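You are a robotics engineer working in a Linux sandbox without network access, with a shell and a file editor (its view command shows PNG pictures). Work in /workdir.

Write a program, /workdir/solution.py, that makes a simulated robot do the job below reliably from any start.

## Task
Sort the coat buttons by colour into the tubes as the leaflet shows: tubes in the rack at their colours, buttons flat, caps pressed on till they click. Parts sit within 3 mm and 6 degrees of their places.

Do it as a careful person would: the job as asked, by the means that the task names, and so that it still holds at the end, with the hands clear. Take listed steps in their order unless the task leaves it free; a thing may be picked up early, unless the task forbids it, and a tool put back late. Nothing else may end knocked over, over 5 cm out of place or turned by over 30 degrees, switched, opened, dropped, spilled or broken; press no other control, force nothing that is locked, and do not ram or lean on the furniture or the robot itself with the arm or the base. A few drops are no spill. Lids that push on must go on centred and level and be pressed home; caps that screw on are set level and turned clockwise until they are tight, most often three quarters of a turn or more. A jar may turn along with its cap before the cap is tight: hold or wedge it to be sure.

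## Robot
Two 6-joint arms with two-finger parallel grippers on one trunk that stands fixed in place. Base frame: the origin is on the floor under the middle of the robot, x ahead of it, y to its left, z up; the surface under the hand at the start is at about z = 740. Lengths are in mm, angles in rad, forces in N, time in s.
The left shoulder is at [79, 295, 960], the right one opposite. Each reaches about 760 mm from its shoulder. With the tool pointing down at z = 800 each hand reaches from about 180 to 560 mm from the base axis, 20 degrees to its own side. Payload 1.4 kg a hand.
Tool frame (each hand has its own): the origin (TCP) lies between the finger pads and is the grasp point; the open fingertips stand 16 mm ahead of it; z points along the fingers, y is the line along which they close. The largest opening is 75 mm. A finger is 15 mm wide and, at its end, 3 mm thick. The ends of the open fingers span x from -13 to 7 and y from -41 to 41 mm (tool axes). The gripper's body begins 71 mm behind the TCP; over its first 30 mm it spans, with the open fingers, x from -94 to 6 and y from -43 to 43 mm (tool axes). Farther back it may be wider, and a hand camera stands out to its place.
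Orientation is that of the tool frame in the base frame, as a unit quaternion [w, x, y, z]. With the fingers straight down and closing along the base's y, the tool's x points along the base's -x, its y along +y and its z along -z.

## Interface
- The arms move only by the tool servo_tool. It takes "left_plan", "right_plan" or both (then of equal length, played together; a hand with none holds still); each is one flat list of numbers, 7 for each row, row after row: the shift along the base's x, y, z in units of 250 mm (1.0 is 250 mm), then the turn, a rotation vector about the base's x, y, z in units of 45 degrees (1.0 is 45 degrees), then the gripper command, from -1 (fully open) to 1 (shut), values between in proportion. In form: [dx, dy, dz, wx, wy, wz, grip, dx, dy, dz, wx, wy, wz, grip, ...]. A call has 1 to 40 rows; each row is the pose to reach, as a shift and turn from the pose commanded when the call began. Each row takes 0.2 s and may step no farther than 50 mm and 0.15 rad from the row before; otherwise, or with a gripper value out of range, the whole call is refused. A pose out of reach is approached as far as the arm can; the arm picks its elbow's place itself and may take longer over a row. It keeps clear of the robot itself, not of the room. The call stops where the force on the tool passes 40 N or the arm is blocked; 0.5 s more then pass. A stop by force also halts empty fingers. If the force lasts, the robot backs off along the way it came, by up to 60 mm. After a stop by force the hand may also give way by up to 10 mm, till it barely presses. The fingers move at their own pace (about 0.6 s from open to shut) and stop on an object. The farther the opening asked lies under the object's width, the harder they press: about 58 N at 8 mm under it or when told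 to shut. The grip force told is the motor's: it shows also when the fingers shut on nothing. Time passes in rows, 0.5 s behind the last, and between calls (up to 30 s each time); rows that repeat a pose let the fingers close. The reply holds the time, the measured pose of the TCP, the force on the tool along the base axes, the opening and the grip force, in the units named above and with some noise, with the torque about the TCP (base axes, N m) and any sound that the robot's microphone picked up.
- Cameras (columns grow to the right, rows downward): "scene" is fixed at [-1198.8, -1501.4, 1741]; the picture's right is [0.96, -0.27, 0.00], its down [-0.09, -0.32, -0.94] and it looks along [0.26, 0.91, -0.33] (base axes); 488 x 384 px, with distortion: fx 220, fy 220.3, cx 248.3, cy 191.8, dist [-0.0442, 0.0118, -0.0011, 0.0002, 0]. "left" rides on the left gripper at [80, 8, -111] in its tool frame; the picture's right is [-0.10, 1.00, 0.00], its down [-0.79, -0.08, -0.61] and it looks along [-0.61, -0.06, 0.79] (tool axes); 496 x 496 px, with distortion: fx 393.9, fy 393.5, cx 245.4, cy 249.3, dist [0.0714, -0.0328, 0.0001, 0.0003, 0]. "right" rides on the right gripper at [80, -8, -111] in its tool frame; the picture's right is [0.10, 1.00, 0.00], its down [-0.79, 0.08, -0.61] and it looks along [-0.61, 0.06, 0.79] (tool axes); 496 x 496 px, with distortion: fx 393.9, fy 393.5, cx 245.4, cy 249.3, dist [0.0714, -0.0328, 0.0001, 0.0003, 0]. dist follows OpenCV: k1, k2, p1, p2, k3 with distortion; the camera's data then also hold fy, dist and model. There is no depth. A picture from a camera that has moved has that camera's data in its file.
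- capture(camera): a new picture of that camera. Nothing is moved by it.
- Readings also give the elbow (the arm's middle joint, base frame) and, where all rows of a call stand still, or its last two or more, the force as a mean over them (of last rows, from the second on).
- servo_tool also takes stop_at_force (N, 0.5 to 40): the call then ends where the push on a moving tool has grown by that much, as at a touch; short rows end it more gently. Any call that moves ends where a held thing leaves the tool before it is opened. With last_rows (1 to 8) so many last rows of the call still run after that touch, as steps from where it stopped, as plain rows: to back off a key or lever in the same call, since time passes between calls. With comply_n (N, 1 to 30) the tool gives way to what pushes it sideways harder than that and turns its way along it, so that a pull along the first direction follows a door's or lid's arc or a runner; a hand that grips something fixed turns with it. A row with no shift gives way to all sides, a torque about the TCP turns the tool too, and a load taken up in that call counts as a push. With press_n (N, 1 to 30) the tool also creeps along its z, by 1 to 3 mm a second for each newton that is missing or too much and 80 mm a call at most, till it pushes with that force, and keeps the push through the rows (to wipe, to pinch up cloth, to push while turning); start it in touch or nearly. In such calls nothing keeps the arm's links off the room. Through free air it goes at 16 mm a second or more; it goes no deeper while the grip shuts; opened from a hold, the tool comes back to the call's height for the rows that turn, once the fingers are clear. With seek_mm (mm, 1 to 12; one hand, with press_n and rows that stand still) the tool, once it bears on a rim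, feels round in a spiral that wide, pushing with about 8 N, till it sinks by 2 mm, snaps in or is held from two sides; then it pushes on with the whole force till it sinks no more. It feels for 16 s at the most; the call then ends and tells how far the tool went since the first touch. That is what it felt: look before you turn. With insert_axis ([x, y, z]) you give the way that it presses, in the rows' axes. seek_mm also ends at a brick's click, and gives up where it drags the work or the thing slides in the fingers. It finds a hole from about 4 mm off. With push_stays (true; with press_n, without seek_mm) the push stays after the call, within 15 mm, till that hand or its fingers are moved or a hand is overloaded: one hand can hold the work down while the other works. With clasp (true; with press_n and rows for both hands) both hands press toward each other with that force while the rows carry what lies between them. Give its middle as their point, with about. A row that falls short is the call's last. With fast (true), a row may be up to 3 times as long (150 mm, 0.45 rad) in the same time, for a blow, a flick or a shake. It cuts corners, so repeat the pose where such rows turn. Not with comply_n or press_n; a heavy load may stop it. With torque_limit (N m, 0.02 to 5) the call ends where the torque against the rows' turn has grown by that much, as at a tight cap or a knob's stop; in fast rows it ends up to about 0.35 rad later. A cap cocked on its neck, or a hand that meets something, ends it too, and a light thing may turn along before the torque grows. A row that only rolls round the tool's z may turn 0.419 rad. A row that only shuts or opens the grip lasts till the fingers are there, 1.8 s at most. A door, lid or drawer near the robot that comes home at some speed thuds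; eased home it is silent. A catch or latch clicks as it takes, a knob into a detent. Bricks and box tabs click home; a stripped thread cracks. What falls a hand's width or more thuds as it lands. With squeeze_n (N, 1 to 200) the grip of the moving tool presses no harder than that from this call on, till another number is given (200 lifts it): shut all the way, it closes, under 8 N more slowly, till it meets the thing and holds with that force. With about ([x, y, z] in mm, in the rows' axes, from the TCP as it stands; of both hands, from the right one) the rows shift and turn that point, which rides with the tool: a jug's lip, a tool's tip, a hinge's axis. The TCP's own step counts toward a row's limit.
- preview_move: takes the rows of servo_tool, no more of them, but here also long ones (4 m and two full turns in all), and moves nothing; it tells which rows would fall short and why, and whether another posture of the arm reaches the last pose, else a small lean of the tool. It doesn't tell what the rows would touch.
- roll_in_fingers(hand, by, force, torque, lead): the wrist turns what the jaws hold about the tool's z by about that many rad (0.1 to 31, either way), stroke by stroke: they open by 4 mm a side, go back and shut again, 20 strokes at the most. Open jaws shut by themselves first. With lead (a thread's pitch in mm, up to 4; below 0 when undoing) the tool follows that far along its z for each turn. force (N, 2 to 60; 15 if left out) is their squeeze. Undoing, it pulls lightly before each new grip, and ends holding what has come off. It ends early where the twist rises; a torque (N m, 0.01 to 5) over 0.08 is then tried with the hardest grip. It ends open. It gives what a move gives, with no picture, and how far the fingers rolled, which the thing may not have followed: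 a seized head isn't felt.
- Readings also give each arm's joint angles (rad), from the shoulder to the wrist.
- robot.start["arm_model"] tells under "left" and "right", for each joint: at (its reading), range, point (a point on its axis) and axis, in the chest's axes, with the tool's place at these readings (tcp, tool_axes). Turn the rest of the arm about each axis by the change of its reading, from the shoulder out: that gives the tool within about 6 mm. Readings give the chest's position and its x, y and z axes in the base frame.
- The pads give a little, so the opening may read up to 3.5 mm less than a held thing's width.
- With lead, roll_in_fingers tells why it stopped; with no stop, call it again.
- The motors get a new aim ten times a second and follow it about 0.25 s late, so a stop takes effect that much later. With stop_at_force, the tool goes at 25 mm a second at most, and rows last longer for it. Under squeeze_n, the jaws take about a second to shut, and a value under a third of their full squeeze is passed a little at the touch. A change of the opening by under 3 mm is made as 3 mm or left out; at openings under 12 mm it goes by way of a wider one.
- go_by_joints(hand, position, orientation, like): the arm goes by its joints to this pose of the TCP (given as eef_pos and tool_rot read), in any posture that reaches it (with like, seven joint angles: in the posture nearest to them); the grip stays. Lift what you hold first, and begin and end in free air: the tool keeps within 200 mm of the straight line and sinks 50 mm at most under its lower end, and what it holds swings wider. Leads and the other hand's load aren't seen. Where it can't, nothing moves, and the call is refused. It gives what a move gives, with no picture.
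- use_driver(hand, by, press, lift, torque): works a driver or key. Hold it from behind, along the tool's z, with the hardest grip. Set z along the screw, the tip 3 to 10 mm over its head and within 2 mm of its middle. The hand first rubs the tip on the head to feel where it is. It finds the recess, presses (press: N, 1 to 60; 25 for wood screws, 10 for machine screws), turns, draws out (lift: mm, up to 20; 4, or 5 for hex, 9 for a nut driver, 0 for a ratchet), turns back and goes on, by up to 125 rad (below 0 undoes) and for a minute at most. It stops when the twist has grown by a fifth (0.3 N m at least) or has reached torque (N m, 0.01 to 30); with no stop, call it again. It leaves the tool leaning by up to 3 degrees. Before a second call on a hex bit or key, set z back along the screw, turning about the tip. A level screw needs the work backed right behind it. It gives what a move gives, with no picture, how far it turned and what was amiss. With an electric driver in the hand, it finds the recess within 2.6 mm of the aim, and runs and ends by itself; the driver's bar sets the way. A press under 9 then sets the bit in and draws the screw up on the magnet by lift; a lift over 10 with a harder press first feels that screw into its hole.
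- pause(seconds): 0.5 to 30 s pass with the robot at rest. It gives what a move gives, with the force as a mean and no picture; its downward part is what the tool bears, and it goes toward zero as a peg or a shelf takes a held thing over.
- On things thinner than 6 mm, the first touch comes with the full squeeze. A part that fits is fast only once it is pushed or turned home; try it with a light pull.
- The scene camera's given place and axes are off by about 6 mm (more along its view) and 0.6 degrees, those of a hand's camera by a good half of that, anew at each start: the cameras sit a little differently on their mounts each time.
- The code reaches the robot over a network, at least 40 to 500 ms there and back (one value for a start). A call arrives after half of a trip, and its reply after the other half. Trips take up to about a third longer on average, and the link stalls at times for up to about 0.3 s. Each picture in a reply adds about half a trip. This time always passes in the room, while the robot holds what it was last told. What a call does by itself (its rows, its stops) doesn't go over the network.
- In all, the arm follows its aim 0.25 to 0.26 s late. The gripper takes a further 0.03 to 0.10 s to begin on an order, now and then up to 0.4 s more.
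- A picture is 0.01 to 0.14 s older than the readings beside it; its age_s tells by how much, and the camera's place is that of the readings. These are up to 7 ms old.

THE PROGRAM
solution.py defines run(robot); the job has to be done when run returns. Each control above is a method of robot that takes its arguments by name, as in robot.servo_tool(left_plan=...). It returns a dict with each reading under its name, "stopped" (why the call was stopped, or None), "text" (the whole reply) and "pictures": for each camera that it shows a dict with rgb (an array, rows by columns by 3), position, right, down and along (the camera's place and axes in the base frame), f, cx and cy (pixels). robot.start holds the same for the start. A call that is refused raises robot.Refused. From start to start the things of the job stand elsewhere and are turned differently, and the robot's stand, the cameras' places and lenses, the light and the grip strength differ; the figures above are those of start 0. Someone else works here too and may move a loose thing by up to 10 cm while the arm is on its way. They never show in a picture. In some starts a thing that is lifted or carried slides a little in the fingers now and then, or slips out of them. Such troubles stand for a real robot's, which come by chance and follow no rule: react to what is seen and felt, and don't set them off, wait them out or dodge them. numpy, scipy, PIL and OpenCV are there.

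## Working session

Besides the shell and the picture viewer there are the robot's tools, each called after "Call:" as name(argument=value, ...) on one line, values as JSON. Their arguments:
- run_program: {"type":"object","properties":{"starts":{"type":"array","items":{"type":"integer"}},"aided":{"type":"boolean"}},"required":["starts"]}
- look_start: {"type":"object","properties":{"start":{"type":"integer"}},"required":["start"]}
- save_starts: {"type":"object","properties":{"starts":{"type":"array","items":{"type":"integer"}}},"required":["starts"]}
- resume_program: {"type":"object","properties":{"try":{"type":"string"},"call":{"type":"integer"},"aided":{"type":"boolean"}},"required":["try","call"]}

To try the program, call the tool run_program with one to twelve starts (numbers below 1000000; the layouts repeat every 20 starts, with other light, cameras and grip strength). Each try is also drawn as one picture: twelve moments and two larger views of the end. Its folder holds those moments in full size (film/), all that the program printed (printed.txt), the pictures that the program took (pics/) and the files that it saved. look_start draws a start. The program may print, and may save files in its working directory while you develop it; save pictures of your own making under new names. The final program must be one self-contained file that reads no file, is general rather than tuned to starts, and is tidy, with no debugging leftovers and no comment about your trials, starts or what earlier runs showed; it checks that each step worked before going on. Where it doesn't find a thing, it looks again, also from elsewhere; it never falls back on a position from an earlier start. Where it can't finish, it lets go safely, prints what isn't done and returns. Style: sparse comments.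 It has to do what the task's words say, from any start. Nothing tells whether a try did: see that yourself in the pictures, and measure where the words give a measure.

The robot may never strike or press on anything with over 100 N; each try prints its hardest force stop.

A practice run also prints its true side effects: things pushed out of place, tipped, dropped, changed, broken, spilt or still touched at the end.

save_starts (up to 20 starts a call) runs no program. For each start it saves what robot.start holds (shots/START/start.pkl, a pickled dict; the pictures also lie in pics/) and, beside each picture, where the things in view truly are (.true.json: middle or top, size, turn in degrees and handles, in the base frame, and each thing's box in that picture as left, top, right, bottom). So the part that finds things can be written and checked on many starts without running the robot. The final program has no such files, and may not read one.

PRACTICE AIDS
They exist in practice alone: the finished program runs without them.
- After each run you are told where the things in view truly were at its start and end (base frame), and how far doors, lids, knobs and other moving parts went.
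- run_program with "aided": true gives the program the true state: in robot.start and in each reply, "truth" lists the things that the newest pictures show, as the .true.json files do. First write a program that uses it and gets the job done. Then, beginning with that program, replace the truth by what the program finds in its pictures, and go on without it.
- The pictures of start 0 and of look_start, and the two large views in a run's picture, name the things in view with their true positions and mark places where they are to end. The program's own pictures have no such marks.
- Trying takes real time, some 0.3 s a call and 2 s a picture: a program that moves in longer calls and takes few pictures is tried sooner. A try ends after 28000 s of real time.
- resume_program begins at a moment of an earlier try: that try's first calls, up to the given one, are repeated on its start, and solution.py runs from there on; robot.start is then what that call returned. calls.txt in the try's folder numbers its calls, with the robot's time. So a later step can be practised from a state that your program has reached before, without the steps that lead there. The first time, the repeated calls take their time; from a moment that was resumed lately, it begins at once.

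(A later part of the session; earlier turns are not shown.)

```bash
cd /workdir && cat src/d_hand.py
```

```text
class Calibration:
    """Kalman filter over both arms' errors and the rack's place."""

    # joint zeros, joint gains, sag, base play, tool shift, camera turn, stand tilt and height
    SIGMA = np.array([0.04] * 6 + [0.006] * 6 + [0.002, 0.002, 0.01, 0.015] + [0.0008]
                     + [1.5] * 3 + [0.006] * 3 + [0.002, 0.002, 2.0])
    N = len(SIGMA)

    def __init__(self):
        self.x = np.zeros(2 * self.N + 3)
        self.x[[16, 16 + self.N]] = 0.0026
        self.P = spread(*self.SIGMA, *self.SIGMA, 1, 1, 1)

    def errors(self, hand, x=None):
        return (self.x if x is None else x)[hand.index * self.N:(hand.index + 1) * self.N]

    def rack(self, x=None):
        x = self.x if x is None else x
        return np.array([x[-3], x[-2], RACK_Z]), rot(UP * x[-1])

    def forget_rack(self, t, yaw):
        self.x[-3:] = t[0], t[1], yaw
        self.P[-3:], self.P[:, -3:] = 0, 0
        self.P[-3:, -3:] = spread(40, 40, 0.15)

    def loosen_rack(self):
        self.P[-3:, -3:] += spread(10, 10, 0.1)

    def predict(self, hand, view):
        """Where the rack should appear in this view's frame, and how that depends on the state."""
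        def apparent(x):
            p, R = hand.camera(view.q, view.play, self.errors(hand, x))
            t, Q = self.rack(x)
            back = view.R @ R.T
            return view.p + back @ (t - p), back @ Q

        t, R = apparent(self.x)
        H = np.zeros((6, len(self.x)))
        for i in [*range(hand.index * self.N, (hand.index + 1) * self.N), -3, -2, -1]:
            x = self.x.copy()
            x[i] += 1e-4
            t1, R1 = apparent(x)
            H[:, i] = np.r_[t1 - t, rotvec(R1 @ R.T)] / 1e-4
        return t, R, H

    def update(self, hand, view, fit):
        self.P[-3:, -3:] += spread(0.1, 0.1, 0.0005)
        noise = np.linalg.inv(fit.info + np.linalg.inv(spread(50, 50, 50, 0.3, 0.3, 0.3)))
        noise += spread(0.5, 0.5, 0.4, 0.004, 0.004, 0.003)
        before = self.x.copy()
        for _ in range(2):
            t, R, H = self.predict(hand, view)
            surprise = np.r_[fit.t - t, rotvec(fit.R @ R.T)] + H @ (self.x - before)
            gain = self.P @ H.T @ np.linalg.inv(H @ self.P @ H.T + noise)
            self.x = before + gain @ surprise
        self.P = self.P - gain @ H @ self.P
        self.P = (self.P + self.P.T) / 2


class Hand:
    """One arm. Poses given to it and told by it are the true ones, as far as the calibration knows."""

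    MIDDLE = np.array([0, 0.6, 1.2, 1.1, 1.57, 0])
    PLAY = 0.0026
    SLACK = np.array([1.6, 6, 5, 4, 2.4, 2.8]) / 1000  # a joint moves only once its aim leads by more
    STIFFNESS = np.array([80, 80, 80, 10, 10, 10]) * 1000.0  # N mm / rad
    WEIGHT = np.array([1, 1, 0.6, 30, 30, 30])
    DAMPING = spread(40, 40, 40, 20, 20, 10)

    def __init__(self, robot, name, calibration):
        start = robot.start
        self.robot, self.name, self.calibration = robot, name, calibration
        self.index, self.side = (0, 1) if name == "left" else (1, -1)
        self.chain = Chain(start["arm_model"][name], np.array(start["chest position"], float))
        self.q = self.q_aim = self.q_goal = self.chain.rest
        self.play = 0.0  # where the base joint stands in its play, -1 to 1
        self.grip = -1.0
        self.white = np.ones(3)
        p, R = self.chain.tcp, self.chain.tool
        self.aim, self.aim_known = (p, R), True
        self.heard = ""
        eye, axes = self.told_camera(start["pictures"][name])
        self.told_mount = (eye - p) @ R, R.T @ axes
        self.mount_shift, self.mount_shifts = np.zeros(3), []
        self.calibrated = self.parked = False
        self.held = None  # a part, placed in the tool frame
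        self.gripped = None  # where in the tool frame that part is expected
        self.source = None  # where it was taken
        self.read(start)

    @staticmethod
    def told_camera(picture):
        axes = np.array([picture["right"], picture["down"], picture["along"]], float).T
        return np.array(picture["position"], float), Rotation.from_matrix(axes).as_matrix()

    def forward(self, q, play=0.0, e=None):
        e = self.calibration.errors(self) if e is None else e
        levers = self.chain.forward(q)[2][2, 1:5] / np.array([60, 100, 200, 200])
        dq = e[:6] + e[6:12] * (q - self.MIDDLE) - np.r_[-e[16] * play, e[12:16] * levers, 0]
        p, R, J = self.chain.forward(q + dq)
        tilt = rot([e[23], e[24], 0])
        return self.chain.shoulder + tilt @ (p + R @ e[17:20] - self.chain.shoulder) + UP * e[25], tilt @ R, J

    def camera(self, q, play, e=None):
        e = self.calibration.errors(self) if e is None else e
        p, R, _ = self.forward(q, play, e)
        eye, axes = self.told_mount
        turn = rot(e[20:23])
        return p + R @ (TIP + turn @ (eye + self.mount_shift - TIP)), R @ turn @ axes

    def pose(self):
        return self.forward(self.q, self.play)[:2]

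    def solve(self, p, R, q=None):
        return self.chain.inverse(p, R, self.q if q is None else q, self.forward)

    def bearing(self, p):
        return np.arctan2(*(p - self.chain.shoulder)[1::-1])

    def guess(self, p):
        return self.MIDDLE + np.r_[-self.side * self.bearing(p), np.zeros(5)]

    def posture(self, p, R, elbow=0.5):
        """Joint angles for this pose with room to spare, or None."""
        q = self.solve(p, R, self.guess(p))
        low, high = self.chain.limits.T
        if q is None or q[2] < elbow or (q < low + 0.08).any() or (q > high - 0.08).any():
            return None
        p, R, _ = self.chain.forward(q)
        eye, body = p + R @ self.told_mount[0], finger_hulls(0)[-1] @ R.T + p
        over_stand = (eye[0] > 203 or eye[2] > 876) and ((body[:, 0] > 186) | (body[:, 2] > 862)).all()
        return q if over_stand else None

    def rows(self, aims):
        p0, R0 = self.aim
        plan = [float(v) for p, R in aims for v in (*(p - p0) / 250, *rotvec(R @ R0.T) / (np.pi / 4), self.grip)]
        return {self.name + "_plan": plan}

    def can_follow(self, postures):
        """Whether the robot would let the arm through these postures."""
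        try:
            reply = self.robot.preview_move(**self.rows([self.chain.forward(q)[:2] for q in postures]))
        except self.robot.Refused:
            return False
        dbg('print', text='    preview ' + reply['text'][:150]) if 'fall short' in reply['text'] else None  #dbg
        return not any("fall short" in key for key in reply)

    def note(self, p, R):
        q = self.chain.inverse(p, R, self.q)
        q = self.joints if q is None else q
        self.play = float(np.clip(self.play - (q[0] - self.q[0]) / self.PLAY, -1, 1))
        self.q = q

    def read(self, reply):
        self.reply = reply
        self.joints = np.array(reply[self.name + "_joint angles"])[Chain.JOINTS]
        w, x, y, z = reply[self.name + "_tool_rot"]
        self.note(np.array(reply[self.name + "_eef_pos"], float), Rotation.from_quat([x, y, z, w]).as_matrix())
        self.width = reply[self.name + "_width"]
        self.heard += str(reply.get("heard", ""))
        self.force = np.array(reply[self.name + "_contact_force"], float)

    def send(self, aims, **options):
        """Play aims, given as readings, one a row; tells why the call was stopped, or None."""
        for first in range(0, len(aims), 40):
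            self.read(self.robot.servo_tool(**self.rows(aims[first:first + 40]), **options))
            self.aim = aims[first:first + 40][-1]
            stopped = self.reply["stopped"]
            if stopped or any("out of reach" in key for key in self.reply):
                dbg('print', text='OUT ' + str([v for k, v in self.reply.items() if 'out of reach' in k]))  #dbg
                self.q_aim = self.q_goal = self.q
                self.aim, self.aim_known = self.chain.forward(self.q)[:2], False
                return stopped or "out of reach"
        return None

    def renew_aim(self):
        """Rows count from the robot's aim, which is only roughly known after a stop: set it outright."""
        p, R = self.aim
        x, y, z, w = Rotation.from_matrix(R).as_quat()
        try:
            self.read(self.robot.go_by_joints(hand=self.name, position=list(p), orientation=[w, x, y, z],
                                              like=list(self.reply[self.name + "_joint angles"])))
            self.aim_known = not self.reply["stopped"]
        except self.robot.Refused:
            pass

    def drive(self, targets, stride=40.0, rest=0, **options):
        """Lead the joints' aims through these angles."""
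        aims = []
        for q in targets:
            (p0, R0, _), (p1, R1, _) = self.chain.forward(self.q_aim), self.chain.forward(q)
            n = int(np.ceil(max(norm(p1 - p0) / stride, norm(rotvec(R1 @ R0.T)) * 360 / stride,
                                np.abs(q - self.q_aim).max() * 200 / stride, 0.1)))
            aims += [self.chain.forward(self.q_aim + k / n * (q - self.q_aim))[:2] for k in range(1, n + 1)]
            self.q_aim = q
        return self.send(aims + aims[-1:] * rest, **options)

    def move(self, *waypoints, **options):
        """Go through free air by way of these poses, to within some millimetres."""
        targets = []
        for p1, R1 in waypoints:
            p0, R0, _ = self.forward(self.q_goal)
            turn = rotvec(R1 @ R0.T)
            n = int(norm(p1 - p0) / 75) + 1
            for k in np.arange(1, n + 1) / n:
                q = self.solve(p0 + k * (p1 - p0), rot(k * turn) @ R0, self.q_goal)
                if q is not None:
                    self.q_goal = q
                    targets.append(q)
            if q is None:
                self.q_goal = self.q_aim
                raise Trouble("a pose is out of reach")
        return self.drive(targets, **options)

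    def focus(self):
        """The point that is steered: the load's foot, or the fingers' ends."""
        return self.held.t if self.held else TIP * [0.5, 0, 1]

    def miss(self, p, R):
        """How far that point is from where this pose would have it."""
        p1, R1 = self.pose()
        return p1 - p + (R1 - R) @ self.focus()

    def step(self, p, R, stride=8.0):
        """A short move that also takes up what the joints' friction has left of the last one."""
        q = self.solve(p, R, self.q_goal)
        if q is None:
            raise Trouble("a pose is out of reach")
        p0, R0, _ = self.forward(self.q_goal)
        _, R1, J = self.forward(self.q, self.play)
        J[:3] += np.cross(J[3:].T, R1 @ self.focus()).T
        J, miss = J * self.WEIGHT[:, None], np.r_[-self.miss(p0, R0), rotvec(R0 @ R1.T)] * self.WEIGHT
        change = q - self.q_goal + np.linalg.solve(J.T @ J + self.DAMPING, J.T @ miss)
        way = np.sign(change)
        slack = np.maximum(0, self.SLACK - way * (self.q_aim - self.joints))
        change += way * slack * np.minimum(1, np.linalg.norm(J, axis=0) * np.abs(change) / 1.5)
        self.q_goal = q
        return self.drive([self.q_aim + change], stride)

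    def yielding(self, q, force):
        """How far the joints' aims must lead for the fingertips to push with this force."""
        _, R, J = self.chain.forward(q)
        return force @ (J[:3] + np.cross(J[3:].T, R @ TIP).T) / self.STIFFNESS

    def bearing_down(self):
        """The downward push, friction included, that the aim's lead stands for."""
        give = self.chain.forward(self.q)[2][2] @ self.yielding(self.q, UP)
        return (self.chain.forward(self.q)[0] - self.aim[0])[2] / give

    def relax(self):
        """Take the aim back to the tool, so that it presses no more."""
        self.q_goal = self.q
        return self.drive([self.q], stride=12.0)

    def set_jaws(self, width):
        self.grip = float(np.clip(1 - 2 * width / MAX_OPENING, -1, 1))

    def jaws(self, width, rows=3, **options):
        self.set_jaws(width)
        return self.send([self.aim] * rows, **options)

    def look(self):
        picture = self.robot.capture(camera=self.name)["pictures"][self.name]
        eye, axes = self.told_camera(picture)
        R = axes @ self.told_mount[1].T
        self.note(eye - R @ self.told_mount[0], R)
        view = View(picture, self.white)
        view.q, view.play = self.q, self.play
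        self.place_view(view)
        p, R = view.tool
        margin = 3 if self.mount_shift.any() else 16
        view.free = view.without([hull @ R.T + p for hull in finger_hulls(self.width)], margin)
        dbg('view', hand=self, view=view)  #dbg
        return view

    def place_view(self, view):
        view.p, view.R = self.camera(view.q, view.play)
        view.tool = self.forward(view.q, view.play)[:2]

    def find_fingertips(self, view):
        """Correct the camera's place on the gripper from where the open fingertips show."""
        p, R = view.tool
        tips, rows, targets = [], [], []
        for side in (1, -1):
            tip = p + R @ (TIP + [0, side * (self.width / 2 + 1.1), 0])
            guess = view.project(tip)
            outward = guess - view.project(tip - 10 * R[:, 2] + side * R[:, 1])
            pixel = fingertip_pixel(view, guess, outward / norm(outward))
            if pixel is None:
                return False
            ray = view.rays(pixel)[0]
            across = np.eye(3) - np.outer(ray, ray) / (ray @ ray)
            rows.append(across)
            targets.append(across @ (tip - view.p))
        shift, miss = np.linalg.lstsq(np.vstack(rows), np.concatenate(targets), rcond=None)[:2]
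        if norm(shift) > 14 or miss[0] > 1.0:
            return False
        self.mount_shifts.append(self.mount_shift + shift @ R)
        self.mount_shift = np.median(self.mount_shifts, 0)
        self.place_view(view)
        return True

    def viewpoint(self, target, distance, pitch, swing=0.0, above=0.36):
        """The pose whose camera has the target at this distance, `above` rad over the picture's middle."""
        eye, axes = self.told_mount
        R = attitude(self.bearing(target) + swing, pitch)
        ray = R @ axes @ np.array([0, -np.sin(above), np.cos(above)])
        return target - distance * ray - R @ eye, R
```

```bash
cd /workdir && sed -n 1,340p src/e_job.py
```

```text
def grip_pose(t, heading, pitch):
    """The pose that has the fingers' ends about the point t: nearer their low corner when they lean."""
    R = attitude(heading, pitch)
    return t - R @ np.array([1.5 + 3 * np.clip(pitch / 0.35, -1, 1), 0, 16]), R


class Job:
    # x, y to the hand's own side, z, heading and pitch of the poses from which the table is looked over
    SURVEY = [(250, 300, 985, 0, 0), (310, 250, 1020, 0, 0.15), (300, 350, 1020, 0, 0.13), (410, 300, 1020, 0, 0.2),
              (265, 240, 1000, -0.1, -0.15), (400, 190, 1020, -0.2, 0.2), (490, 260, 950, 0, 0.35),
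              (265, 380, 1000, 0.2, -0.15), (420, 390, 1000, 0, 0.2), (490, 370, 950, 0.1, 0.35),
              (290, 110, 1000, -0.6, 0.05), (400, 70, 1000, -0.5, 0.2)]
    SWINGS = [0] + [side * 0.3 * k for k in range(1, 7) for side in (1, -1)]
    PITCHES = sorted(np.arange(-8, 23) * 0.04, key=lambda pitch: max(pitch, -2.5 * pitch))

    def __init__(self, robot):
        self.robot, self.calibration = robot, Calibration()
        self.left, self.right = self.hands = [Hand(robot, name, self.calibration) for name in ("left", "right")]
        self.loose = []
        self.in_rack = {}  # colour: how many buttons its tube holds
        self.capped, self.clicked = set(), set()
        self.failures = Counter()
        self.doubts = []

    # The rack

    def hole(self, colour, rack=None):
        t, R = rack or self.calibration.rack()
        return t + R @ HOLES[colour] - UP * HOLE_DEPTH

    def load_hulls(self, hand, view):
        p, R = view.tool
        return [hand.held.kind.hull(p + R @ hand.held.t, R @ hand.held.R)] if hand.held else []

    def see_rack(self, hand, view, widely=False):
        """Find the rack in this view and learn from it; gives its pose as this view has it, or None."""
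        t, R, H = self.calibration.predict(hand, view)
        hidden = self.load_hulls(hand, view)
        if widely:
            score, guess, yaw = search_rack(view)
            if score < 0.3:
                return None
            fit = fit_rack_widely(view, guess, yaw, view.without(hidden, 5))
        else:
            hidden += [CAP.hull(self.hole(c, (t, R)) + UP * z, R) for c in self.in_rack for z in (12, 25)]
            prior = H @ self.calibration.P @ H.T + spread(1.5, 1.5, 1, 0.006, 0.006, 0.008)
            fit = Fit(view, rack_model, t, R, prior, start=10, free=view.without(hidden, 3))
            if fit.share < 0.8:
                nudged = Fit(view, rack_model, t, R, prior + spread(8, 8, 0, 0, 0, 0.08), 14, view.without(hidden, 3))
                if nudged.share > max(0.75, fit.share + 0.1):
                    fit = nudged
                    self.calibration.loosen_rack()
                    dbg('print', text='  rack nudged')  #dbg
        dbg('rack', count=fit.count, share=fit.share, dt=fit.t - t, dr=np.degrees(rotvec(fit.R @ R.T)))  #dbg
        if fit.count < 40 or fit.share < 0.65 or not labels_agree(view, fit.t, fit.R):
            return None
        if widely and not (self.calibration.P[-1, -1] < 0.5 and norm(fit.t - t) < 45 and not hand.calibrated):
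            self.calibration.forget_rack(fit.t, np.arctan2(fit.R[1, 0], fit.R[0, 0]))
        self.calibration.update(hand, view, fit)
        p, Q = view.p, view.R
        hand.place_view(view)
        return view.p + view.R @ Q.T @ (fit.t - p), view.R @ Q.T @ fit.R

    def view_from(self, hand, target, distance, pitch, swing=0.0):
        for more in np.arange(0, 0.7, 0.06):
            p, R = hand.viewpoint(target, distance, pitch + more, swing)
            if hand.posture(p, R) is not None:
                self.travel(hand, p, R)
                return hand.look()
        return None

    def look_over(self, hand, x, y, z, heading, pitch):
        """A view from high up; y and the heading count toward the hand's own side."""
        p, R = np.array([x, hand.side * y, z], float), attitude(hand.side * heading, pitch)
        for _ in range(12):
            if hand.posture(p, R, elbow=0.3) is not None:
                break
            p = p - rot(UP * hand.bearing(p)) @ [6, 0, 6]
        self.travel(hand, p, R)
        view = hand.look()
        view.free = view.without(self.load_hulls(hand, view), 5)
        return view

    def find_rack(self, hand):
        for x, y in ((335, 85), (270, 130), (400, 110), (300, 0)):
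            view = self.look_over(hand, x, y, 1025, -0.66, 0.19)
            if not hand.calibrated:
                hand.white = table_white(view)
                view.image /= np.float32(hand.white / view.white)
                hand.find_fingertips(view)
            score, t, _ = search_rack(view)
            view = score > 0.2 and self.view_from(hand, t, 300, 0)
            if view and self.see_rack(hand, view, widely=True):
                return
        raise Trouble("the rack is not to be seen")

    def calibrate(self, hand):
        self.find_rack(hand)
        for distance, pitch, swing in ((250, 0.5, 0), (240, 0.15, 0.7), (240, 0.15, -0.7), (190, 0.3, 0)):
            view = self.view_from(hand, self.calibration.rack()[0], distance, pitch, swing)
            if view:
                hand.find_fingertips(view)
                if not self.see_rack(hand, view):
                    self.find_rack(hand)
        hand.calibrated = True

    # Moving about

    def lowest(self, hand, p, R):
        """Height of the lowest point of the hand and its load in this pose."""
        return p[2] + min(R[2] @ point for point in (TIP, TIP - [9, 0, 0], hand.focus()))

    def raised(self, hand, p, R):
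        """The pose lifted to the carrying height, and drawn in where the arm is too short for that."""
        p = p + UP * max(0, CARRY_Z - self.lowest(hand, p, R))
        for _ in range(10):
            if hand.solve(p, R, hand.guess(p)) is not None:
                break
            p = p - rot(UP * hand.bearing(p)) @ [4, 0, 0]
        return p, R

    def check(self, hand, stopped):
        if hand.held and hand.width < 2 * hand.held.kind.radius - 8:
            part, hand.held = hand.held, None
            dbg('slip', hand=hand)  #dbg
            raise Trouble(f"the {part} slipped out of the fingers")
        if stopped:
            raise Trouble(f"the {hand.name} arm was stopped: {stopped}")

    def go(self, hand, *waypoints):
        self.check(hand, hand.move(*waypoints, rest=1))

    def step(self, hand, p, R, stride=8.0):
        self.check(hand, hand.step(p, R, stride))

    def lift(self, hand):
        p, R = hand.forward(hand.q_goal)[:2]
        if self.lowest(hand, p, R) < CARRY_Z - 8:
            self.go(hand, self.raised(hand, p, R))
        if not hand.aim_known:
            hand.renew_aim()

    def make_way_for(self, hand):
        other = self.hands[1 - hand.index]
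        if not other.parked:
            self.park(other)

    def travel(self, hand, p, R):
        """Go to a pose, crossing the table high enough to clear all that stands on it."""
        self.make_way_for(hand)
        hand.parked = False
        self.lift(hand)
        self.go(hand, self.raised(hand, p, R))
        if self.lowest(hand, p, R) < CARRY_Z - 1:
            self.step(hand, p, R, stride=20.0)

    def park(self, hand):
        self.lift(hand)
        self.go(hand, (np.array([250.0, hand.side * 330, 980]), attitude(0, 0)))
        hand.parked = True

    def come_down(self, hand, p, R, within, height):
        """Near a pose from above, staying the higher the farther off it the hand is; tells whether it got there."""
        path = []  #dbg
        for _ in range(16):
            miss = hand.miss(p, R)
            path.append((norm(miss[:2]), miss[2], hand.bearing_down()))  #dbg
            if (norm(miss[:2]) < within and abs(miss[2]) < height) or hand.bearing_down() > 6:
                break
            above = max(0.45 * (miss[2] - 4), min(norm(miss[:2]) - 2 * within, 8), 0)
            self.step(hand, p + UP * above, R)
        dbg('path', name='down', path=path)  #dbg
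        miss = hand.miss(p, R)
        return norm(miss[:2]) < 1.5 * within and abs(miss[2]) < 1.6 * height

    def sink(self, hand, p, R, depth, within, newtons):
        """Step down the upright line through p, to this depth or until the hand bears on something."""
        heights = []
        path = []  #dbg
        for _ in range(30):
            miss = hand.miss(p, R)
            off, height = norm(miss[:2]), miss[2]
            heights.append(height)
            path.append((*(miss @ rot(UP * heading_of(R))), hand.bearing_down()))  #dbg
            stalled = len(heights) > 2 and heights[-3] - height < 0.9
            if height < -depth or (height < 0 and off > within + 2) or (stalled and hand.bearing_down() > newtons):
                break
            centred = height < 0 or off < within + 0.25 * height
            self.step(hand, p + UP * (height - 2 if centred else max(height, 2.5)), R)
        dbg('path', name='sink', path=path)  #dbg
        return hand.miss(p, R)

    # Loose parts

    def to_do(self, kind):
        if kind is BUTTON:
            return sum(BUTTON_COUNT.values()) - sum(self.in_rack.values())
        return len(COLOURS) - len(self.in_rack if kind is TUBE else self.capped)

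    def over_rack(self, t, margin):
        origin, R = self.calibration.rack()
        return (np.abs((t - origin) @ R)[:2] < np.array(RACK_HALF) + margin).all()

    def note_sighting(self, part):
        known = next((old for old in self.loose if old.kind is part.kind and old.may_be(part.colour)
                      and norm((old.t - part.t)[:2]) < 14), None)
        if known is None:
            self.loose.append(part)
            return
        known.sightings += 1
        known.t = known.t + (part.t - known.t) / known.sightings
        if part.colour == "yellow":
            known.colour = "yellow"

    def survey(self, hand, kinds):
        """Look over one side of the table, until all that is left to do has been seen from two viewpoints."""
        for x, y, z, heading, pitch in self.SURVEY:
            if all(sum(part.kind is kind and part.sightings > 1 for part in self.loose) >= self.to_do(kind)
                   for kind in kinds):
                break
            view = self.look_over(hand, x, y, z, heading, pitch)
            middle = view.p + rot(UP * hand.side * heading) @ [220, 0, 0]
            for kind in kinds:
                for part in find_parts(view, kind, middle, 230, [TRAY_Z]):
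                    if not self.over_rack(part.t, 5):
                        self.note_sighting(part)
        dbg('print', text='loose ' + ', '.join(f'{p.colour[:2]}{p.kind.name[0]}{p.sightings} {p.t[0]:.0f} {p.t[1]:.0f}' for p in self.loose if p.kind in kinds))  #dbg

    def candidates(self, kind, colour):
        """Loose parts that may be the one wanted, the likeliest first; the table is looked over when none is left."""
        def listed(sightings):
            while True:
                parts = [p for p in self.loose if p.kind is kind and p.may_be(colour) and p.sightings >= sightings]
                if not parts:
                    return
                yield min(parts, key=lambda part: (part.sightings < 2, part.colour != colour))

        yield from listed(2)
        kinds = (BUTTON,) if kind is BUTTON else (TUBE, CAP)
        for part in self.loose:
            part.sightings *= part.kind not in kinds
        for hand in self.hands[::1 if kind is BUTTON else -1]:
            self.survey(hand, kinds)
            yield from listed(1)

    def free_spot(self, legs):
        """A bare place on the table that these hands reach with these pitches, or None."""
        hand = legs[0][0]
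        for x, y, heading in ((290, 60, -0.5), (350, 120, -0.5), (270, 160, -0.6), (380, 20, -0.5)):
            view = self.look_over(hand, x, y, 1010, heading, 0.1)
            spots = [t for t, room in plain_table(view, np.array([400.0, 0]))
                     if room > 38 and t[0] > 255 and not self.over_rack(t, 45)]
            dbg('spots', spots=spots)  #dbg
            spots.sort(key=lambda t: max(norm(t - h.chain.shoulder) for h, _ in legs))
            for t in spots[::len(spots) // 25 + 1]:
                if all(any(self.approaches(h, t, pitch)) for h, pitch in legs):
                    return t
        return None

    # Taking a part

    def camera_clears(self, hand, p, R):
        """Whether the camera, which hangs low when the fingers lean, stays above the rack and the loose parts."""
        eye = p + R @ hand.told_mount[0]
        tops = [part.t[2] + part.kind.height for part in self.loose if norm((part.t - eye)[:2]) < 55]
        return eye[2] - 35 > max(tops + [RACK_Z + 33 if self.over_rack(eye, 30) else TRAY_Z + 8])

    def approaches(self, hand, t, pitch, elbow=None, below=8.0):
        """Headings in which the fingers can come down to the point t, each with its postures high and low."""
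        elbow = elbow or 1.05 - 0.7 * max(pitch, 0)
        for swing in self.SWINGS:
            heading = hand.bearing(t) + swing
            p, R = grip_pose(t, heading, pitch)
            low = hand.posture(p - UP * below, R, elbow + 0.3 * min(1.5, abs(swing)))
            high = None if low is None else hand.posture(p + UP * (CARRY_Z + 10 - t[2]), R, elbow - 0.25)
            if high is not None and self.camera_clears(hand, p, R):
                yield heading, high, low

    def heading_to(self, hand, t, pitch, fits=lambda heading: True, elbow=None):
        self.make_way_for(hand)
        return next((heading for heading, high, low in self.approaches(hand, t, pitch, elbow)
                     if fits(heading) and hand.can_follow([high, low])), None)

    def nearest_first(self, t):
        return sorted(self.hands, key=lambda hand: norm(t - hand.chain.shoulder))

    def easiest(self, t):
        """The hand that reaches the point t with the least lean of the fingers, and that pitch."""
        hands = self.nearest_first(t)
        return next(((hand, pitch) for pitch in self.PITCHES for hand in hands if any(self.approaches(hand, t, pitch))),
                    (hands[0], self.PITCHES[-1]))

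    def plan(self, part, goal):
        """The hand, the heading and the least pitch with which a part can be taken and set down level; or None."""
        def room_for_fingers(heading):
            across = attitude(heading, 0)[:, 1] * (part.kind.radius + 8)
            others = [other for other in self.loose if other.sightings > 1
                      and norm((other.t - part.t)[:2]) > other.kind.radius + part.kind.radius - 6]
            return all(abs(np.sin(heading - blocked)) > 0.5 for blocked in part.blocked) and all(
                norm((part.t + side * across - other.t)[:2]) > other.kind.radius + 8 for side in (1, -1) for other in others)

        start, end = (t + UP * part.kind.grip_height for t in (part.t, goal))
        for pitch in self.PITCHES:
            for hand in self.nearest_first(part.t):
                if all(any(self.approaches(hand, t, pitch)) for t in (start, end)):
                    heading = self.heading_to(hand, start, pitch, room_for_fingers)
                    if heading is not None and self.heading_to(hand, end, pitch) is not None:
                        return hand, heading, pitch
        return None

    def see_again(self, hand, part, heights, play):
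        view = hand.look()
        found = find_parts(view, part.kind, part.t, 22, part.t[2] + np.array(heights), play)
        dbg('print', text=f'  see {part} ' + (f'{found[0].t - part.t} z {found[0].t[2]:.1f}' if found else 'GONE'))  #dbg
        if not found:
            self.loose.remove(part)
            return None
        part.t = found[0].t
        return found[0].colour

    def feel_floor(self, hand, part, p, R):
        """Touch down beside a button, as pictures don't tell its height finely enough; tells whether that worked."""
        self.come_down(hand, p + UP * 6, R, within=1.8, height=2.0)
        self.sink(hand, p, R, depth=9, within=2.0, newtons=3.5)
        floor = self.lowest(hand, *hand.pose())
        dbg('print', text=f'  floor {floor - part.t[2]:.1f}')  #dbg
        if not -8 < floor - part.t[2] < 6:
            return False
        part.t[2] = floor
        seen = self.see_again(hand, part, [0], play=0.1)
        part.t[2] += 0.5  # the arm gives a little more under the touch than it reads
        hand.relax()
        return bool(seen)

    def take(self, part, colour, hand, heading, pitch):
        """Grip a part, if a close look shows it there and of this colour; tells whether it did."""
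        def pose(height):
            return grip_pose(part.t + UP * height, heading, pitch)
```

```bash
cd /workdir && sed -n 340,667p src/e_job.py; cat dev/hook.py dev/mk.sh dev/sum.py dev/show.py dev/lib.py
```

```text
            return grip_pose(part.t + UP * height, heading, pitch)

        kind = part.kind
        dbg('print', text=f'pick {part} {hand.name} pitch {np.degrees(pitch):.0f} swing {heading - hand.bearing(part.t):.1f}')  #dbg
        hand.set_jaws(2 * kind.radius + 12)
        self.travel(hand, *pose(max(50, kind.height + 30)))
        part.colour, part.sure = self.see_again(hand, part, (-3, 0, 3), play=1.0), True
        if part.colour != colour:
            return False
        self.come_down(hand, *pose(kind.height + 7), within=2.5, height=3.5)
        if not self.see_again(hand, part, (-6, -3, 0, 3, 6, 9), play=3.0):
            return False
        if not ((kind is not BUTTON or self.feel_floor(hand, part, *pose(0)))
                and self.come_down(hand, *pose(kind.grip_height), within=1.8, height=0.7 if kind is BUTTON else 1.5)):
            hand.relax()
            part.blocked = part.blocked[-1:] + [heading]
            raise Trouble(f"the fingers did not get down to the {part}")
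        hand.jaws(0, rows=6, squeeze_n=kind.squeeze)
        dbg('print', text=f'  grip miss {hand.miss(*pose(kind.grip_height)) @ rot(UP * heading)} width {hand.width}')  #dbg
        self.loose.remove(part)
        if not -4.5 < hand.width - 2 * kind.radius < 1.5:
            hand.jaws(2 * kind.radius + 12)
            raise Trouble(f"the {part} was missed")
        p, R = hand.pose()
        hand.gripped, hand.source = (part.t - p) @ R * [1, 0, 1], part.t
        hand.held = Part(kind, colour, hand.gripped, R.T @ rot(UP * heading))
        return True

    def pick(self, kind, colour, goal):
        """Take a part. One that would need the fingers to lean far is handed on by way of the table."""
        for part in self.candidates(kind, colour):
            plan = self.plan(part, goal)
            pitch = plan[2] if plan else np.inf
            legs = pitch > 0.5 and [self.easiest(t + UP * kind.grip_height) for t in (part.t, goal)]
            if legs and pitch > 0.1 + max(least for _, least in legs):
                spot = self.free_spot(legs)
                relay = spot is not None and self.plan(part, spot)
                dbg('print', text=f'relay {np.degrees(pitch):.0f} {spot}')  #dbg
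                if relay and relay[2] < pitch - 0.1:
                    if not self.take(part, colour, *relay):
                        continue
                    part = self.put_down(relay[0], spot)
                    plan = self.plan(part, goal)
            if plan is None:
                dbg('print', text=f'no plan {part} {part.t}')  #dbg
                self.loose.remove(part)
            elif self.take(part, colour, *plan):
                return plan[0]
        raise Trouble(f"no loose {colour} {kind.name} is to be seen within reach")

    # Setting a part down

    def see_held(self, hand, view):
        """Note where the load is in the fingers; it may have slid or turned."""
        held, (p, R) = hand.held, view.tool
        axes, pads = np.kron(np.eye(2), R @ held.R), np.array([3.0, 0, 13])

        def fit(slide, turn, sigmas, start):
            turned = rot([0, turn, 0])
            t = p + R @ (pads + turned @ (hand.gripped - pads)) - UP * slide
            return Fit(view, held.kind.edges, t,
                       R @ turned @ held.R, axes @ spread(*sigmas) @ axes.T, start, faint=0.55)

        best = fit(0, 0, (1.2, 0.5, 0.3 if held.kind is BUTTON else 1.2, 0.01, 0.012, 0.01), 3.5)
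        dbg('print', text=f'  held {((best.t - p) @ R - hand.gripped) @ held.R} tilt {np.degrees(best.x[3:] @ R)[1]:.1f} share {best.share:.2f} seen {best.seen:.2f} w {hand.width}')  #dbg
        if best.share < 0.75:
            moved = max((fit(slide, turn, (3, 0.7, 3, 0.03, 0.15, 0.01), 7)
                         for slide in (0, 4) for turn in (0, -0.2, 0.2)), key=lambda f: f.count)
            dbg('print', text=f'  wide {((moved.t - p) @ R - hand.gripped) @ held.R} tilt {np.degrees(rotvec(R.T @ moved.R @ held.R.T))} share {moved.share:.2f} n {best.count} {moved.count}')  #dbg
            if moved.count > 1.3 * best.count and moved.share > 0.6:
                best, hand.gripped, held.R = moved, (moved.t - p) @ R, R.T @ moved.R
        if best.share > 0.5:
            held.t = (best.t - p) @ R

    def see_tube(self, hand, view, colour, rack):
        return Fit(view, seated_tube_edges, self.hole(colour, rack), rack[1], spread(0.7, 0.7, 0.4, 0.015, 0.015, 0.001),
                   start=2.5, free=view.without(self.load_hulls(hand, view), 2))

    def level_pitch(self, hand):
        up = hand.held.R[:, 2]
        return np.arctan2(-up[0], -up[2])

    def aim(self, hand, colour):
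        """Look at the load and its place; gives the middle of the hole's or tube's mouth, or None."""
        view = hand.look()
        rack = self.see_rack(hand, view)
        if rack is None:
            return None
        self.see_held(hand, view)
        mouth = self.hole(colour, rack) + UP * HOLE_DEPTH
        if hand.held.kind is not TUBE:
            fit = self.see_tube(hand, view, colour, rack)
            dbg('print', text=f'  tube {fit.x[:3] @ rot(UP * heading_of(view.tool[1]))} tilt {np.degrees(fit.x[3:5])} share {fit.share:.2f} seen {fit.seen:.2f}') if fit.share < 0.75 or norm(fit.x[:2]) > 1 else None  #dbg
            mouth = fit.t + fit.R[:, 2] * TUBE.height
        dbg('aim', rel=view.tool[0] + view.tool[1] @ hand.held.t - mouth, heading=heading_of(view.tool[1]), pitch=pitch_of(view.tool[1]), kind=hand.held.kind.name, colour=colour, hole=self.hole(colour), truth=REC.truth)  #dbg
        dbg('print', text=f'  aim off {(view.tool[0] + view.tool[1] @ hand.held.t - mouth) @ rot(UP * heading_of(view.tool[1]))}')  #dbg
        return mouth

    def bring(self, hand, colour):
        """Carry the load to just above its place; gives the mouth's middle and the attitude that has the load level."""
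        for _ in range(4):
            top, pitch = self.hole(colour) + UP * TUBE.height, self.level_pitch(hand)
            self.lift(hand)
            heading = self.heading_to(hand, top - UP * 14 * (hand.held.kind is TUBE), pitch, elbow=0.4)
            if heading is None:
                raise Trouble(f"the {hand.held} can't be set down level as it is held")
            R = attitude(heading, pitch)
            self.travel(hand, top + UP * 25 - R @ hand.held.t, R)
            mouth = self.aim(hand, colour)
            if mouth is not None and abs(self.level_pitch(hand) - pitch) < hand.held.kind.tilt:
                self.come_down(hand, mouth + UP * 8 - R @ hand.held.t, R, within=2.0, height=3.0)
                mouth = self.aim(hand, colour)
            if mouth is None:
                self.find_rack(hand)
            elif abs(self.level_pitch(hand) - pitch) < hand.held.kind.tilt:
                return mouth, R
        raise Trouble(f"the place for the {hand.held} is not to be seen")

    def fit_in(self, hand, colour, depth, least, within):
        """Lower the load into or over its place, until a picture shows it at least so deep and so near the middle."""
        mouth = None
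        for attempt in range(7):
            if mouth is None:
                mouth, R = self.bring(hand, colour)
            self.sink(hand, mouth - R @ hand.held.t, R, depth, within=0.7, newtons=3.0 + 0.4 * attempt)
            mouth = self.aim(hand, colour)
            if mouth is None or abs(self.level_pitch(hand) - pitch_of(R)) > hand.held.kind.tilt:
                mouth = None
                continue
            p = mouth - R @ hand.held.t
            miss = hand.miss(p, R)
            if miss[2] < -least and norm(miss[:2]) < within + 0.1 * attempt:
                return
            dbg('print', text='  NOT IN')  #dbg
            hand.relax()
            for _ in range(4):
                if hand.miss(p, R)[2] < 3:
                    self.step(hand, p + miss * [1, 1, 0] + UP * 5, R)
        raise Trouble(f"the {hand.held} does not go into its place")

    def let_go(self, hand):
        """Open the fingers and draw them up."""
        part, hand.held = hand.held, None
        hand.jaws(2 * part.kind.radius + 12)
        hand.relax()
        p, R = hand.pose()
        self.go(hand, self.raised(hand, p, R))

    def put_down(self, hand, spot):
        """Stand the load on the table, as level as the arm allows; gives it as a loose part."""
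        self.lift(hand)
        for pitch in sorted(np.r_[self.level_pitch(hand), self.PITCHES], key=lambda p: abs(p - self.level_pitch(hand))):
            heading = self.heading_to(hand, spot + UP * hand.held.kind.grip_height, pitch, elbow=0.35)
            if heading is not None:
                break
        else:
            raise Trouble(f"the {hand.held} can't be put down")
        R = attitude(heading, pitch)
        p = spot - R @ hand.held.t
        self.travel(hand, p + UP * 35, R)
        self.come_down(hand, p + UP * 10, R, within=4.0, height=4.0)
        miss = self.sink(hand, p, R, depth=12, within=5.0, newtons=4.0)
        part = Part(hand.held.kind, hand.held.colour, spot + miss * [1, 1, 0])
        part.sure, part.sightings = True, 2
        self.loose.insert(0, part)
        self.let_go(hand)
        return part

    # The steps

    def inspect(self, hand, colour, attempt):
        """A view of a tube's place and the rack's pose in it: from where the hand is, then from elsewhere."""
        if attempt:
            view = self.view_from(hand, self.hole(colour) + UP * 20, 190, 0.1, swing=0.5 * (-1) ** attempt)
        else:
            view = hand.look()
        rack = view and self.see_rack(hand, view)
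        if view and not rack:
            self.find_rack(hand)
        return view, rack

    def put_tube(self, colour):
        hand = self.pick(TUBE, colour, self.hole(colour))
        self.fit_in(hand, colour, depth=7, least=3, within=2.5)
        self.let_go(hand)
        self.in_rack[colour] = 0
        for attempt in range(3):
            view, rack = self.inspect(hand, colour, attempt)
            fit = rack and self.see_tube(hand, view, colour, rack)
            dbg('print', text=fit and f'  check {fit.x[:3]} tilt {np.degrees(fit.x[3:5])} share {fit.share:.2f}')  #dbg
            dbg('truth', near=self.hole(colour))  #dbg
            if fit and fit.share > 0.55:
                return
        del self.in_rack[colour]
        raise Trouble(f"the {colour} tube does not stand in its hole")

    def count_buttons(self, hand, colour, expected):
        """How many buttons lie flat in a tube, by the height at which the top one's holes show; or None."""
        for attempt in range(3):
            view, rack = self.inspect(hand, colour, attempt)
            if rack:
                foot = self.see_tube(hand, view, colour, rack).t
                scores = [holes_score(view, foot + UP * (TUBE_FLOOR + BUTTON.height * k)) for k in range(4)]
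                dbg('print', text=f'  count {expected} {np.array(scores) * 100}')  #dbg
                dbg('truth', near=self.hole(colour))  #dbg
                if scores[expected - 1] > max(0.05, 0.75 * max(scores)):
                    return expected
                if attempt and max(scores) > 0.12:
                    return int(np.argmax(scores)) + 1
        return None

    def put_button(self, colour):
        hand = self.pick(BUTTON, colour, self.hole(colour) + UP * TUBE.height)
        self.fit_in(hand, colour, depth=0.5, least=-1.8, within=2.2)
        self.let_go(hand)
        self.in_rack[colour] += 1
        count = self.count_buttons(hand, colour, self.in_rack[colour])
        if count is None:
            self.doubts.append(f"a {colour} button was not seen lying flat in its tube")
        elif count < self.in_rack[colour]:
            self.in_rack[colour] = count
            raise Trouble(f"a {colour} button did not land in its tube")

    def put_cap(self, colour):
        hand = self.pick(CAP, colour, self.hole(colour) + UP * (TUBE.height - CAP_DEPTH))
        hand.heard = ""
        self.fit_in(hand, colour, depth=6, least=3.5, within=2.5)
        self.let_go(hand)
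        self.capped.add(colour)
        if "snap" in hand.heard:
            self.clicked.add(colour)

    def press_approach(self, top):
        for pitch in np.arange(0.16, 0.9, 0.04):
            for hand in self.nearest_first(top):
                for heading, high, low in self.approaches(hand, top, pitch, elbow=0.55, below=0):
                    self.make_way_for(hand)
                    push = rot(UP * heading) @ [min(0.3, 1.5 * (pitch - 0.16)), 0, -1]
                    if hand.can_follow([high, low, low + hand.yielding(low, 30 * push)]):
                        return hand, attitude(heading, pitch), push
        raise Trouble("a cap is out of reach")

    def press_cap(self, colour):
        hand, R, push = self.press_approach(self.hole(colour) + UP * (TUBE.height - CAP_DEPTH + CAP.height))
        dbg('print', text=f'press {colour} {hand.name} pitch {np.degrees(pitch_of(R)):.0f}')  #dbg
        hand.set_jaws(60)
        self.travel(hand, self.hole(colour) + UP * (TUBE.height + 35) - R @ TIP, R)
        view, rack = self.inspect(hand, colour, 0)
        if not rack:
            raise Trouble("the rack is not where it was")
        fit = Fit(view, CAP.edges, self.hole(colour, rack) + UP * (TUBE.height - CAP_DEPTH), np.eye(3),
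                  spread(1.5, 1.5, 1.5, 0.06, 0.06, 0.001), start=5, faint=0.55)
        dbg('print', text=f'  cap {fit.x[:3] @ rot(UP * heading_of(R))} tilt {np.degrees(fit.x[3:5])} share {fit.share:.2f}')  #dbg
        if fit.share < 0.45 or norm(fit.x[:3]) > 2.8 or norm(fit.x[3:5]) > 0.07:
            raise Trouble(f"the {colour} cap does not sit level on its tube")
        p = fit.t + UP * CAP.height - R @ TIP
        hand.jaws(0, rows=5, squeeze_n=20)
        self.come_down(hand, p + UP * 6, R, within=2.0, height=3.0)
        miss = self.sink(hand, p, R, depth=5, within=2.0, newtons=4.0)
        if abs(miss[2]) > 5 or norm(miss[:2]) > 4:
            hand.relax()
            raise Trouble(f"the {colour} cap was not felt at its place")
        q, start, hand.heard = hand.q, hand.pose()[0], ""
        for newtons in range(8, 32, 2):
            stopped = hand.drive([q + hand.yielding(q, newtons * push)], stride=10.0)
            ahead, aside, sunk = (hand.pose()[0] - start) @ rot(UP * heading_of(R))
            dbg('print', text=f'    {newtons} {ahead:.1f} {aside:.1f} {sunk:.1f} F {hand.force @ rot(UP * heading_of(R))}')  #dbg
            if stopped or "snap" in hand.heard or not -9 < ahead < 3.5 or abs(aside) > 3.5:
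                break
        hand.q_goal = q
        hand.drive([q], stride=15.0)
        self.lift(hand)
        if "snap" not in hand.heard:
            raise Trouble(f"the {colour} cap did not click")
        self.clicked.add(colour)

    def open_steps(self):
        """What is still to do, in the leaflet's order; a step is listed once the steps it needs are done."""
        tubes = [(self.put_tube, c) for c in COLOURS if c not in self.in_rack]
        buttons = [(self.put_button, c) for c in COLOURS if self.in_rack.get(c, 9) < BUTTON_COUNT[c]]
        caps = [(self.press_cap if c in self.capped else self.put_cap, c) for c in COLOURS
                if self.in_rack.get(c, 0) >= BUTTON_COUNT[c] and c not in self.clicked]
        return [step for step in tubes + buttons + caps if self.failures[step] < 4]

    def empty_hands(self):
        for hand in self.hands:
            if hand.held:
                spot = self.free_spot([(hand, max(0, self.level_pitch(hand)))])
                self.put_down(hand, hand.source if spot is None else spot)

    def attempt(self, step, *arguments):
        """Tells whether the step went through."""
        try:
            step(*arguments)
            return True
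        except (Trouble, self.robot.Refused) as trouble:
            print(f"Trouble: {trouble}")
            return False

    def prepare(self):
        for hand in self.hands:
            if not hand.calibrated:
                self.calibrate(hand)

    def take_step(self, step, colour):
        self.empty_hands()
        step(colour)

    def report(self):
        missing = [f"the {c} tube is not in the rack" for c in COLOURS if c not in self.in_rack]
        missing += [f"the {c} tube has {self.in_rack.get(c, 0)} of its {n} buttons" for c, n in BUTTON_COUNT.items()
                    if self.in_rack.get(c, 0) != n]
        missing += [f"the {c} cap has not clicked" for c in COLOURS if c not in self.clicked]
        print("Not done: " + "; ".join(missing + self.doubts) if missing or self.doubts else "Done.")

    def run(self):
        ready = any(self.attempt(self.prepare) for _ in range(3))
        while ready and self.open_steps():
            step = self.open_steps()[0]
            if not self.attempt(self.take_step, *step):
                self.failures[step] += 1
        self.attempt(self.empty_hands)
        self.attempt(self.look_over, self.left, 300, 130, 1020, -0.6, 0.15)
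        self.report()


def run(robot):
    Job(robot).run()


import pickle as _pickle, os as _os
class _Rec:
    def __init__(s,robot):
        s._r=robot; s.start=robot.start; s.Refused=robot.Refused; s.log=[('start',{},robot.start)]; s.notes=[]; s.truth=robot.start.get('truth'); s.t=0; s.lines=[]; s.pics=0
    def __getattr__(s,name):
        f=getattr(s._r,name)
        def g(**kw):
            o=f(**kw); s.log.append((name,kw,o)); s.truth=o.get('truth',s.truth); s.t=o.get('t',s.t)
            if o.get('stopped'): s.lines.append(f'[{len(s.log)-1}] STOP {o["stopped"]}')
            for l in o['text'].split('\n'):
                if l.startswith('heard'): s.lines.append(f'[{len(s.log)-1}] HEARD {l}')
            return o
        return g
    def note(s,**kw): kw['call']=len(s.log)-1; s.notes.append(kw)
    def save(s):
        _pickle.dump((s.log,s.notes),open('log.pkl','wb')); open('dbg.txt','w').write('\n'.join(s.lines)+'\n')
def dbg(what,**kw):
    out=lambda t:REC.lines.append(f'[{len(REC.log)-1}] {t}')
    if what=='print': out(kw['text'])
    elif what=='view':
        h,v=kw['hand'],kw['view']
        REC.note(tag='view',p=v.p,R=v.R,tool=v.tool,hand=h.name,w=h.width,white=h.white,free=np.packbits(v.free),rack=h.calibration.rack(),q=v.q,play=v.play,
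                 held=h.held and (h.held.kind.name,h.held.colour,h.held.t.copy(),h.held.R.copy()))
    elif what=='path':
        P=np.array(kw['path']); REC.note(tag='path',**kw)
        if kw['name']=='sink': out('    sink '+' '.join(f'{r[2]:.1f}' for r in P)+f' | xy {P[-1,:2]} worst {np.abs(P[P[:,2]<1][:,:2]).max(0,initial=0)} N {P[-1,3]:.1f}')
        elif len(P)>9 or P[:,1].min()<-4 or P[:,2].max()>4.5: out(f'    down n {len(P)} low {P[:,1].min():.1f} end {P[-1]} maxN {P[:,2].max():.1f}')
    elif what=='slip': out(f"SLIP at {kw['hand'].pose()[0]}")
    elif what=='truth':
        out('  TRUTH '+'; '.join(f"{t['name'].split()[-1]} {' '.join(str(int(c)) for c in t['centre'])} t{t['tilt']}" for t in (REC.truth or []) if norm(np.array(t['centre'])[:2]-kw['near'][:2])<32 and 'rack' not in t['name']))
    else:
        REC.note(tag=what,**kw)
        if what=='rack' and (kw['share']<.85 or norm(kw['dt'])>2.5): out(f"  rack n {kw['count']} share {kw['share']:.2f} dt {kw['dt']} dr {kw['dr']}")
_run=run; _print=print
def print(*a):
    REC.lines.append(f'[{len(REC.log)-1}] PRINT '+' '.join(map(str,a)))
def run(robot):
    global REC
    REC=_Rec(robot); np.set_printoptions(suppress=True,precision=1,linewidth=200,floatmode='fixed')
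    try: _run(REC)
    finally: REC.save()
#!/bin/bash
cd /workdir; cat src/a_geom.py src/b_view.py src/c_*.py src/d_hand.py src/e_job.py "$@" dev/hook.py > solution.py; python3 -m py_compile solution.py; date
import sys,glob,pickle,re,numpy as np
for d in sorted(glob.glob(f'/workdir/runs/{sys.argv[1]}_start*'),key=lambda d:int(d.split('start')[-1])):
    try: L=open(d+'/dbg.txt').read().split('\n')
    except: print(d,'no dbg'); continue
    snaps=sum('HEARD' in l and 'snap' in l for l in L)
    bad=[l for l in L if re.search('TRUTH.* t([3-9]|[0-9][0-9]+)(;|$)',l)]
    print(d.split('/')[-1],'picks',sum(' pick ' in l for l in L),'relays',sum(' relay ' in l for l in L),'snaps',snaps,'notin',sum('NOT IN' in l for l in L),'wide',sum(' wide ' in l for l in L),'gone',sum('GONE' in l for l in L),'tilted',len(bad),L[-2][:90])
    out=[re.sub(r'PRINT Trouble: |HEARD ','',l)[:110] for l in L[:-2] if re.search('PRINT|STOP|HEARD|no plan',l) and 'snap' not in l]
    for l in out[:int(sys.argv[2]) if len(sys.argv)>2 else 8]: print('   ',l)
exec(open('dev/lib.py').read())
# show.py size cols run:call[:crop] ...
size,cols=int(sys.argv[1]),int(sys.argv[2]); ims=[]; C={}
for a in sys.argv[3:]:
    r,c,*k=a.split(':'); V=C.get(r) or views(r,[int(b.split(':')[1]) for b in sys.argv[3:] if b.startswith(r+':')]); C[r]=V
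    v=[v for v in V if v.call<=int(c)][-1]; im=np.uint8(v.rgb).copy()
    cs,_=cv2.findContours(v.free,cv2.RETR_LIST,cv2.CHAIN_APPROX_NONE); cv2.drawContours(im,cs,-1,(0,255,0),1)
    if k:
        u=v.project(v.tool[0]+v.tool[1]@[3,0,16]).astype(int); h=int(k[0]); im=np.pad(im,((h,h),(h,h),(0,0)))[u[1]:u[1]+2*h,u[0]:u[0]+2*h]
    im=cv2.resize(im,(size,size),interpolation=cv2.INTER_AREA if size<im.shape[0] else cv2.INTER_CUBIC); cv2.putText(im,f'{r[-7:]}:{v.call}',(3,14),0,.5,(255,0,0),1); ims.append(im)
sheet(ims,cols)
import pickle,glob,sys,os
os.chdir('/workdir')
exec(''.join(open(f).read() for f in ['src/a_geom.py','src/b_view.py']+sorted(glob.glob('src/c_*.py'))+['src/d_hand.py','src/e_job.py']))
dbg=lambda *a,**k:None
np.set_printoptions(suppress=True,precision=2,linewidth=200)
def views(run,calls=None):
    log,notes=pickle.load(open(f'runs/{run}/log.pkl','rb')); out=[]
    have=[n['call'] for n in notes if 'free' in n]; want=calls and {max(h for h in have if h<=c) for c in calls}
    for n in notes:
        if 'free' not in n or (want and n['call'] not in want): continue
        o=log[n['call']][2]; v=View(o['pictures'][n['hand']],n['white']); v.p,v.R,v.tool,v.free=n['p'],n['R'],n['tool'],n['free']
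        v.free=v.free if v.free.ndim==2 else np.unpackbits(v.free)[:496*496].reshape(496,496); v.call=n['call']; v.n=n; v.truth=o.get('truth'); v.tag=n['tag']; v.run=run; out.append(v)
    return out
def crop(v,pt,half,scale,marks=(),gain=1.0):
    c=v.project(pt) if len(pt)==3 else np.array(pt,float)
    M=np.array([[scale,0,(half-c[0])*scale],[0,scale,(half-c[1])*scale]],float); n=int(2*half*scale)
    im=np.uint8(np.clip(cv2.warpAffine(v.rgb*gain,M,(n,n),flags=cv2.INTER_CUBIC),0,255))
    for uv,col in marks:
        for q in np.atleast_2d(uv)@M[:,:2].T+M[:,2]: cv2.circle(im,(int(round(q[0])),int(round(q[1]))),1,col,-1)
    return im[::-1,::-1].copy() if False else im
def sheet(ims,cols,out='dev/m0.png'):
    h=max(i.shape[0] for i in ims); w=max(i.shape[1] for i in ims)
    ims=[np.pad(i,((0,h-i.shape[0]),(0,w-i.shape[1]),(0,0))) for i in ims]+[np.zeros((h,w,3),np.uint8)]*(-len(ims)%cols)
    cv2.imwrite(out,np.vstack([np.hstack(ims[i:i+cols]) for i in range(0,len(ims),cols)])[...,::-1])
def plots(groups,W=1500,H=230,out='dev/m0.png'):
    ims=[]
    for g in groups:
        im=np.full((H,W,3),255,np.uint8); lo,hi=min(np.min(a) for a in g),max(np.max(a) for a in g)
        for a,c in zip(g,[(255,0,0),(0,0,255),(0,150,0),(0,0,0)]):
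            P=np.c_[np.linspace(40,W-5,len(a)),H-8-(np.array(a)-lo)/(hi-lo+1e-9)*(H-16)].astype(np.int32); cv2.polylines(im,[P],False,c,1,cv2.LINE_AA)
            for q in P: cv2.circle(im,tuple(map(int,q)),2,c,-1)
        cv2.putText(im,'%.0f'%hi,(0,14),0,.45,(0,0,0)); cv2.putText(im,'%.0f'%lo,(0,H-4),0,.45,(0,0,0)); ims.append(im)
    sheet(ims,1,out)
```

```bash
cd /workdir && cat dev/t43.py; ls runs | tail -30; df -h /workdir | tail -1; grep -n "TRUTH" runs/025_start21/dbg.txt | grep -E " t([3-9]|[0-9][0-9]+)(;|$)"; grep -n "TRUTH" runs/025_start32/dbg.txt | grep -E " t([3-9]|[0-9][0-9]+)(;|$)"
```

```text
exec(open('dev/lib.py').read())
V=[v for v in views('025_start25',range(4,42)) if v.n['hand']=='right'][:6]; ims=[]
for v in V:
    p,R=v.tool; out=[]
    for side in (1,-1):
        tip=p+R@(TIP+[0,side*(v.n['w']/2+1.1),0]); g=v.project(tip); o=g-v.project(tip-10*R[:,2]+side*R[:,1])
        px=fingertip_pixel(v,g,o/norm(o)); out.append(None if px is None else (px-g).round(1))
        ims.append(crop(v,g,45,1.4,[(g,(0,255,0))]+([] if px is None else [(px,(255,0,0))])))
    print(v.call,out)
sheet(ims,12)
for v in views('025_start27',[153,171]):
    tip=v.tool[0]+v.tool[1]@[3,0,16]
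    for b in (726,732,738,744,750,756,762):
        print(v.call,b,[(str(f),f.t.round(1)) for f in find_parts(v,TUBE,np.array([312,-169,744.]),22,[b],3.)],end='; ')
    print()
014_start8
015_start7
016_start7
017_start7
018_start0
018_start10
018_start14
018_start2
019_start10
020_start10
020_start17
021_start10
021_start14
022_start14
023_start10
023_start14
023_start3
023_start6
024_start11
024_start15
024_start8
024_start9
025_start20
025_start21
025_start22
025_start24
025_start25
025_start27
025_start32
025_start33
/dev/vda        252G  7.3G   74G   9% /
229:[607]   TRUTH tube 412 199 771 t0; button 412 199 759 t180
247:[647]   TRUTH tube 412 198 771 t0; button 413 199 765 t0; button 412 199 759 t180
230:[691]   TRUTH tube 434 -6 771 t0; button 433 -6 765 t180; button 435 -6 759 t0
246:[734]   TRUTH tube 434 -7 771 t0; button 433 -8 765 t180; button 435 -7 759 t0; button 435 -6 771 t0
```

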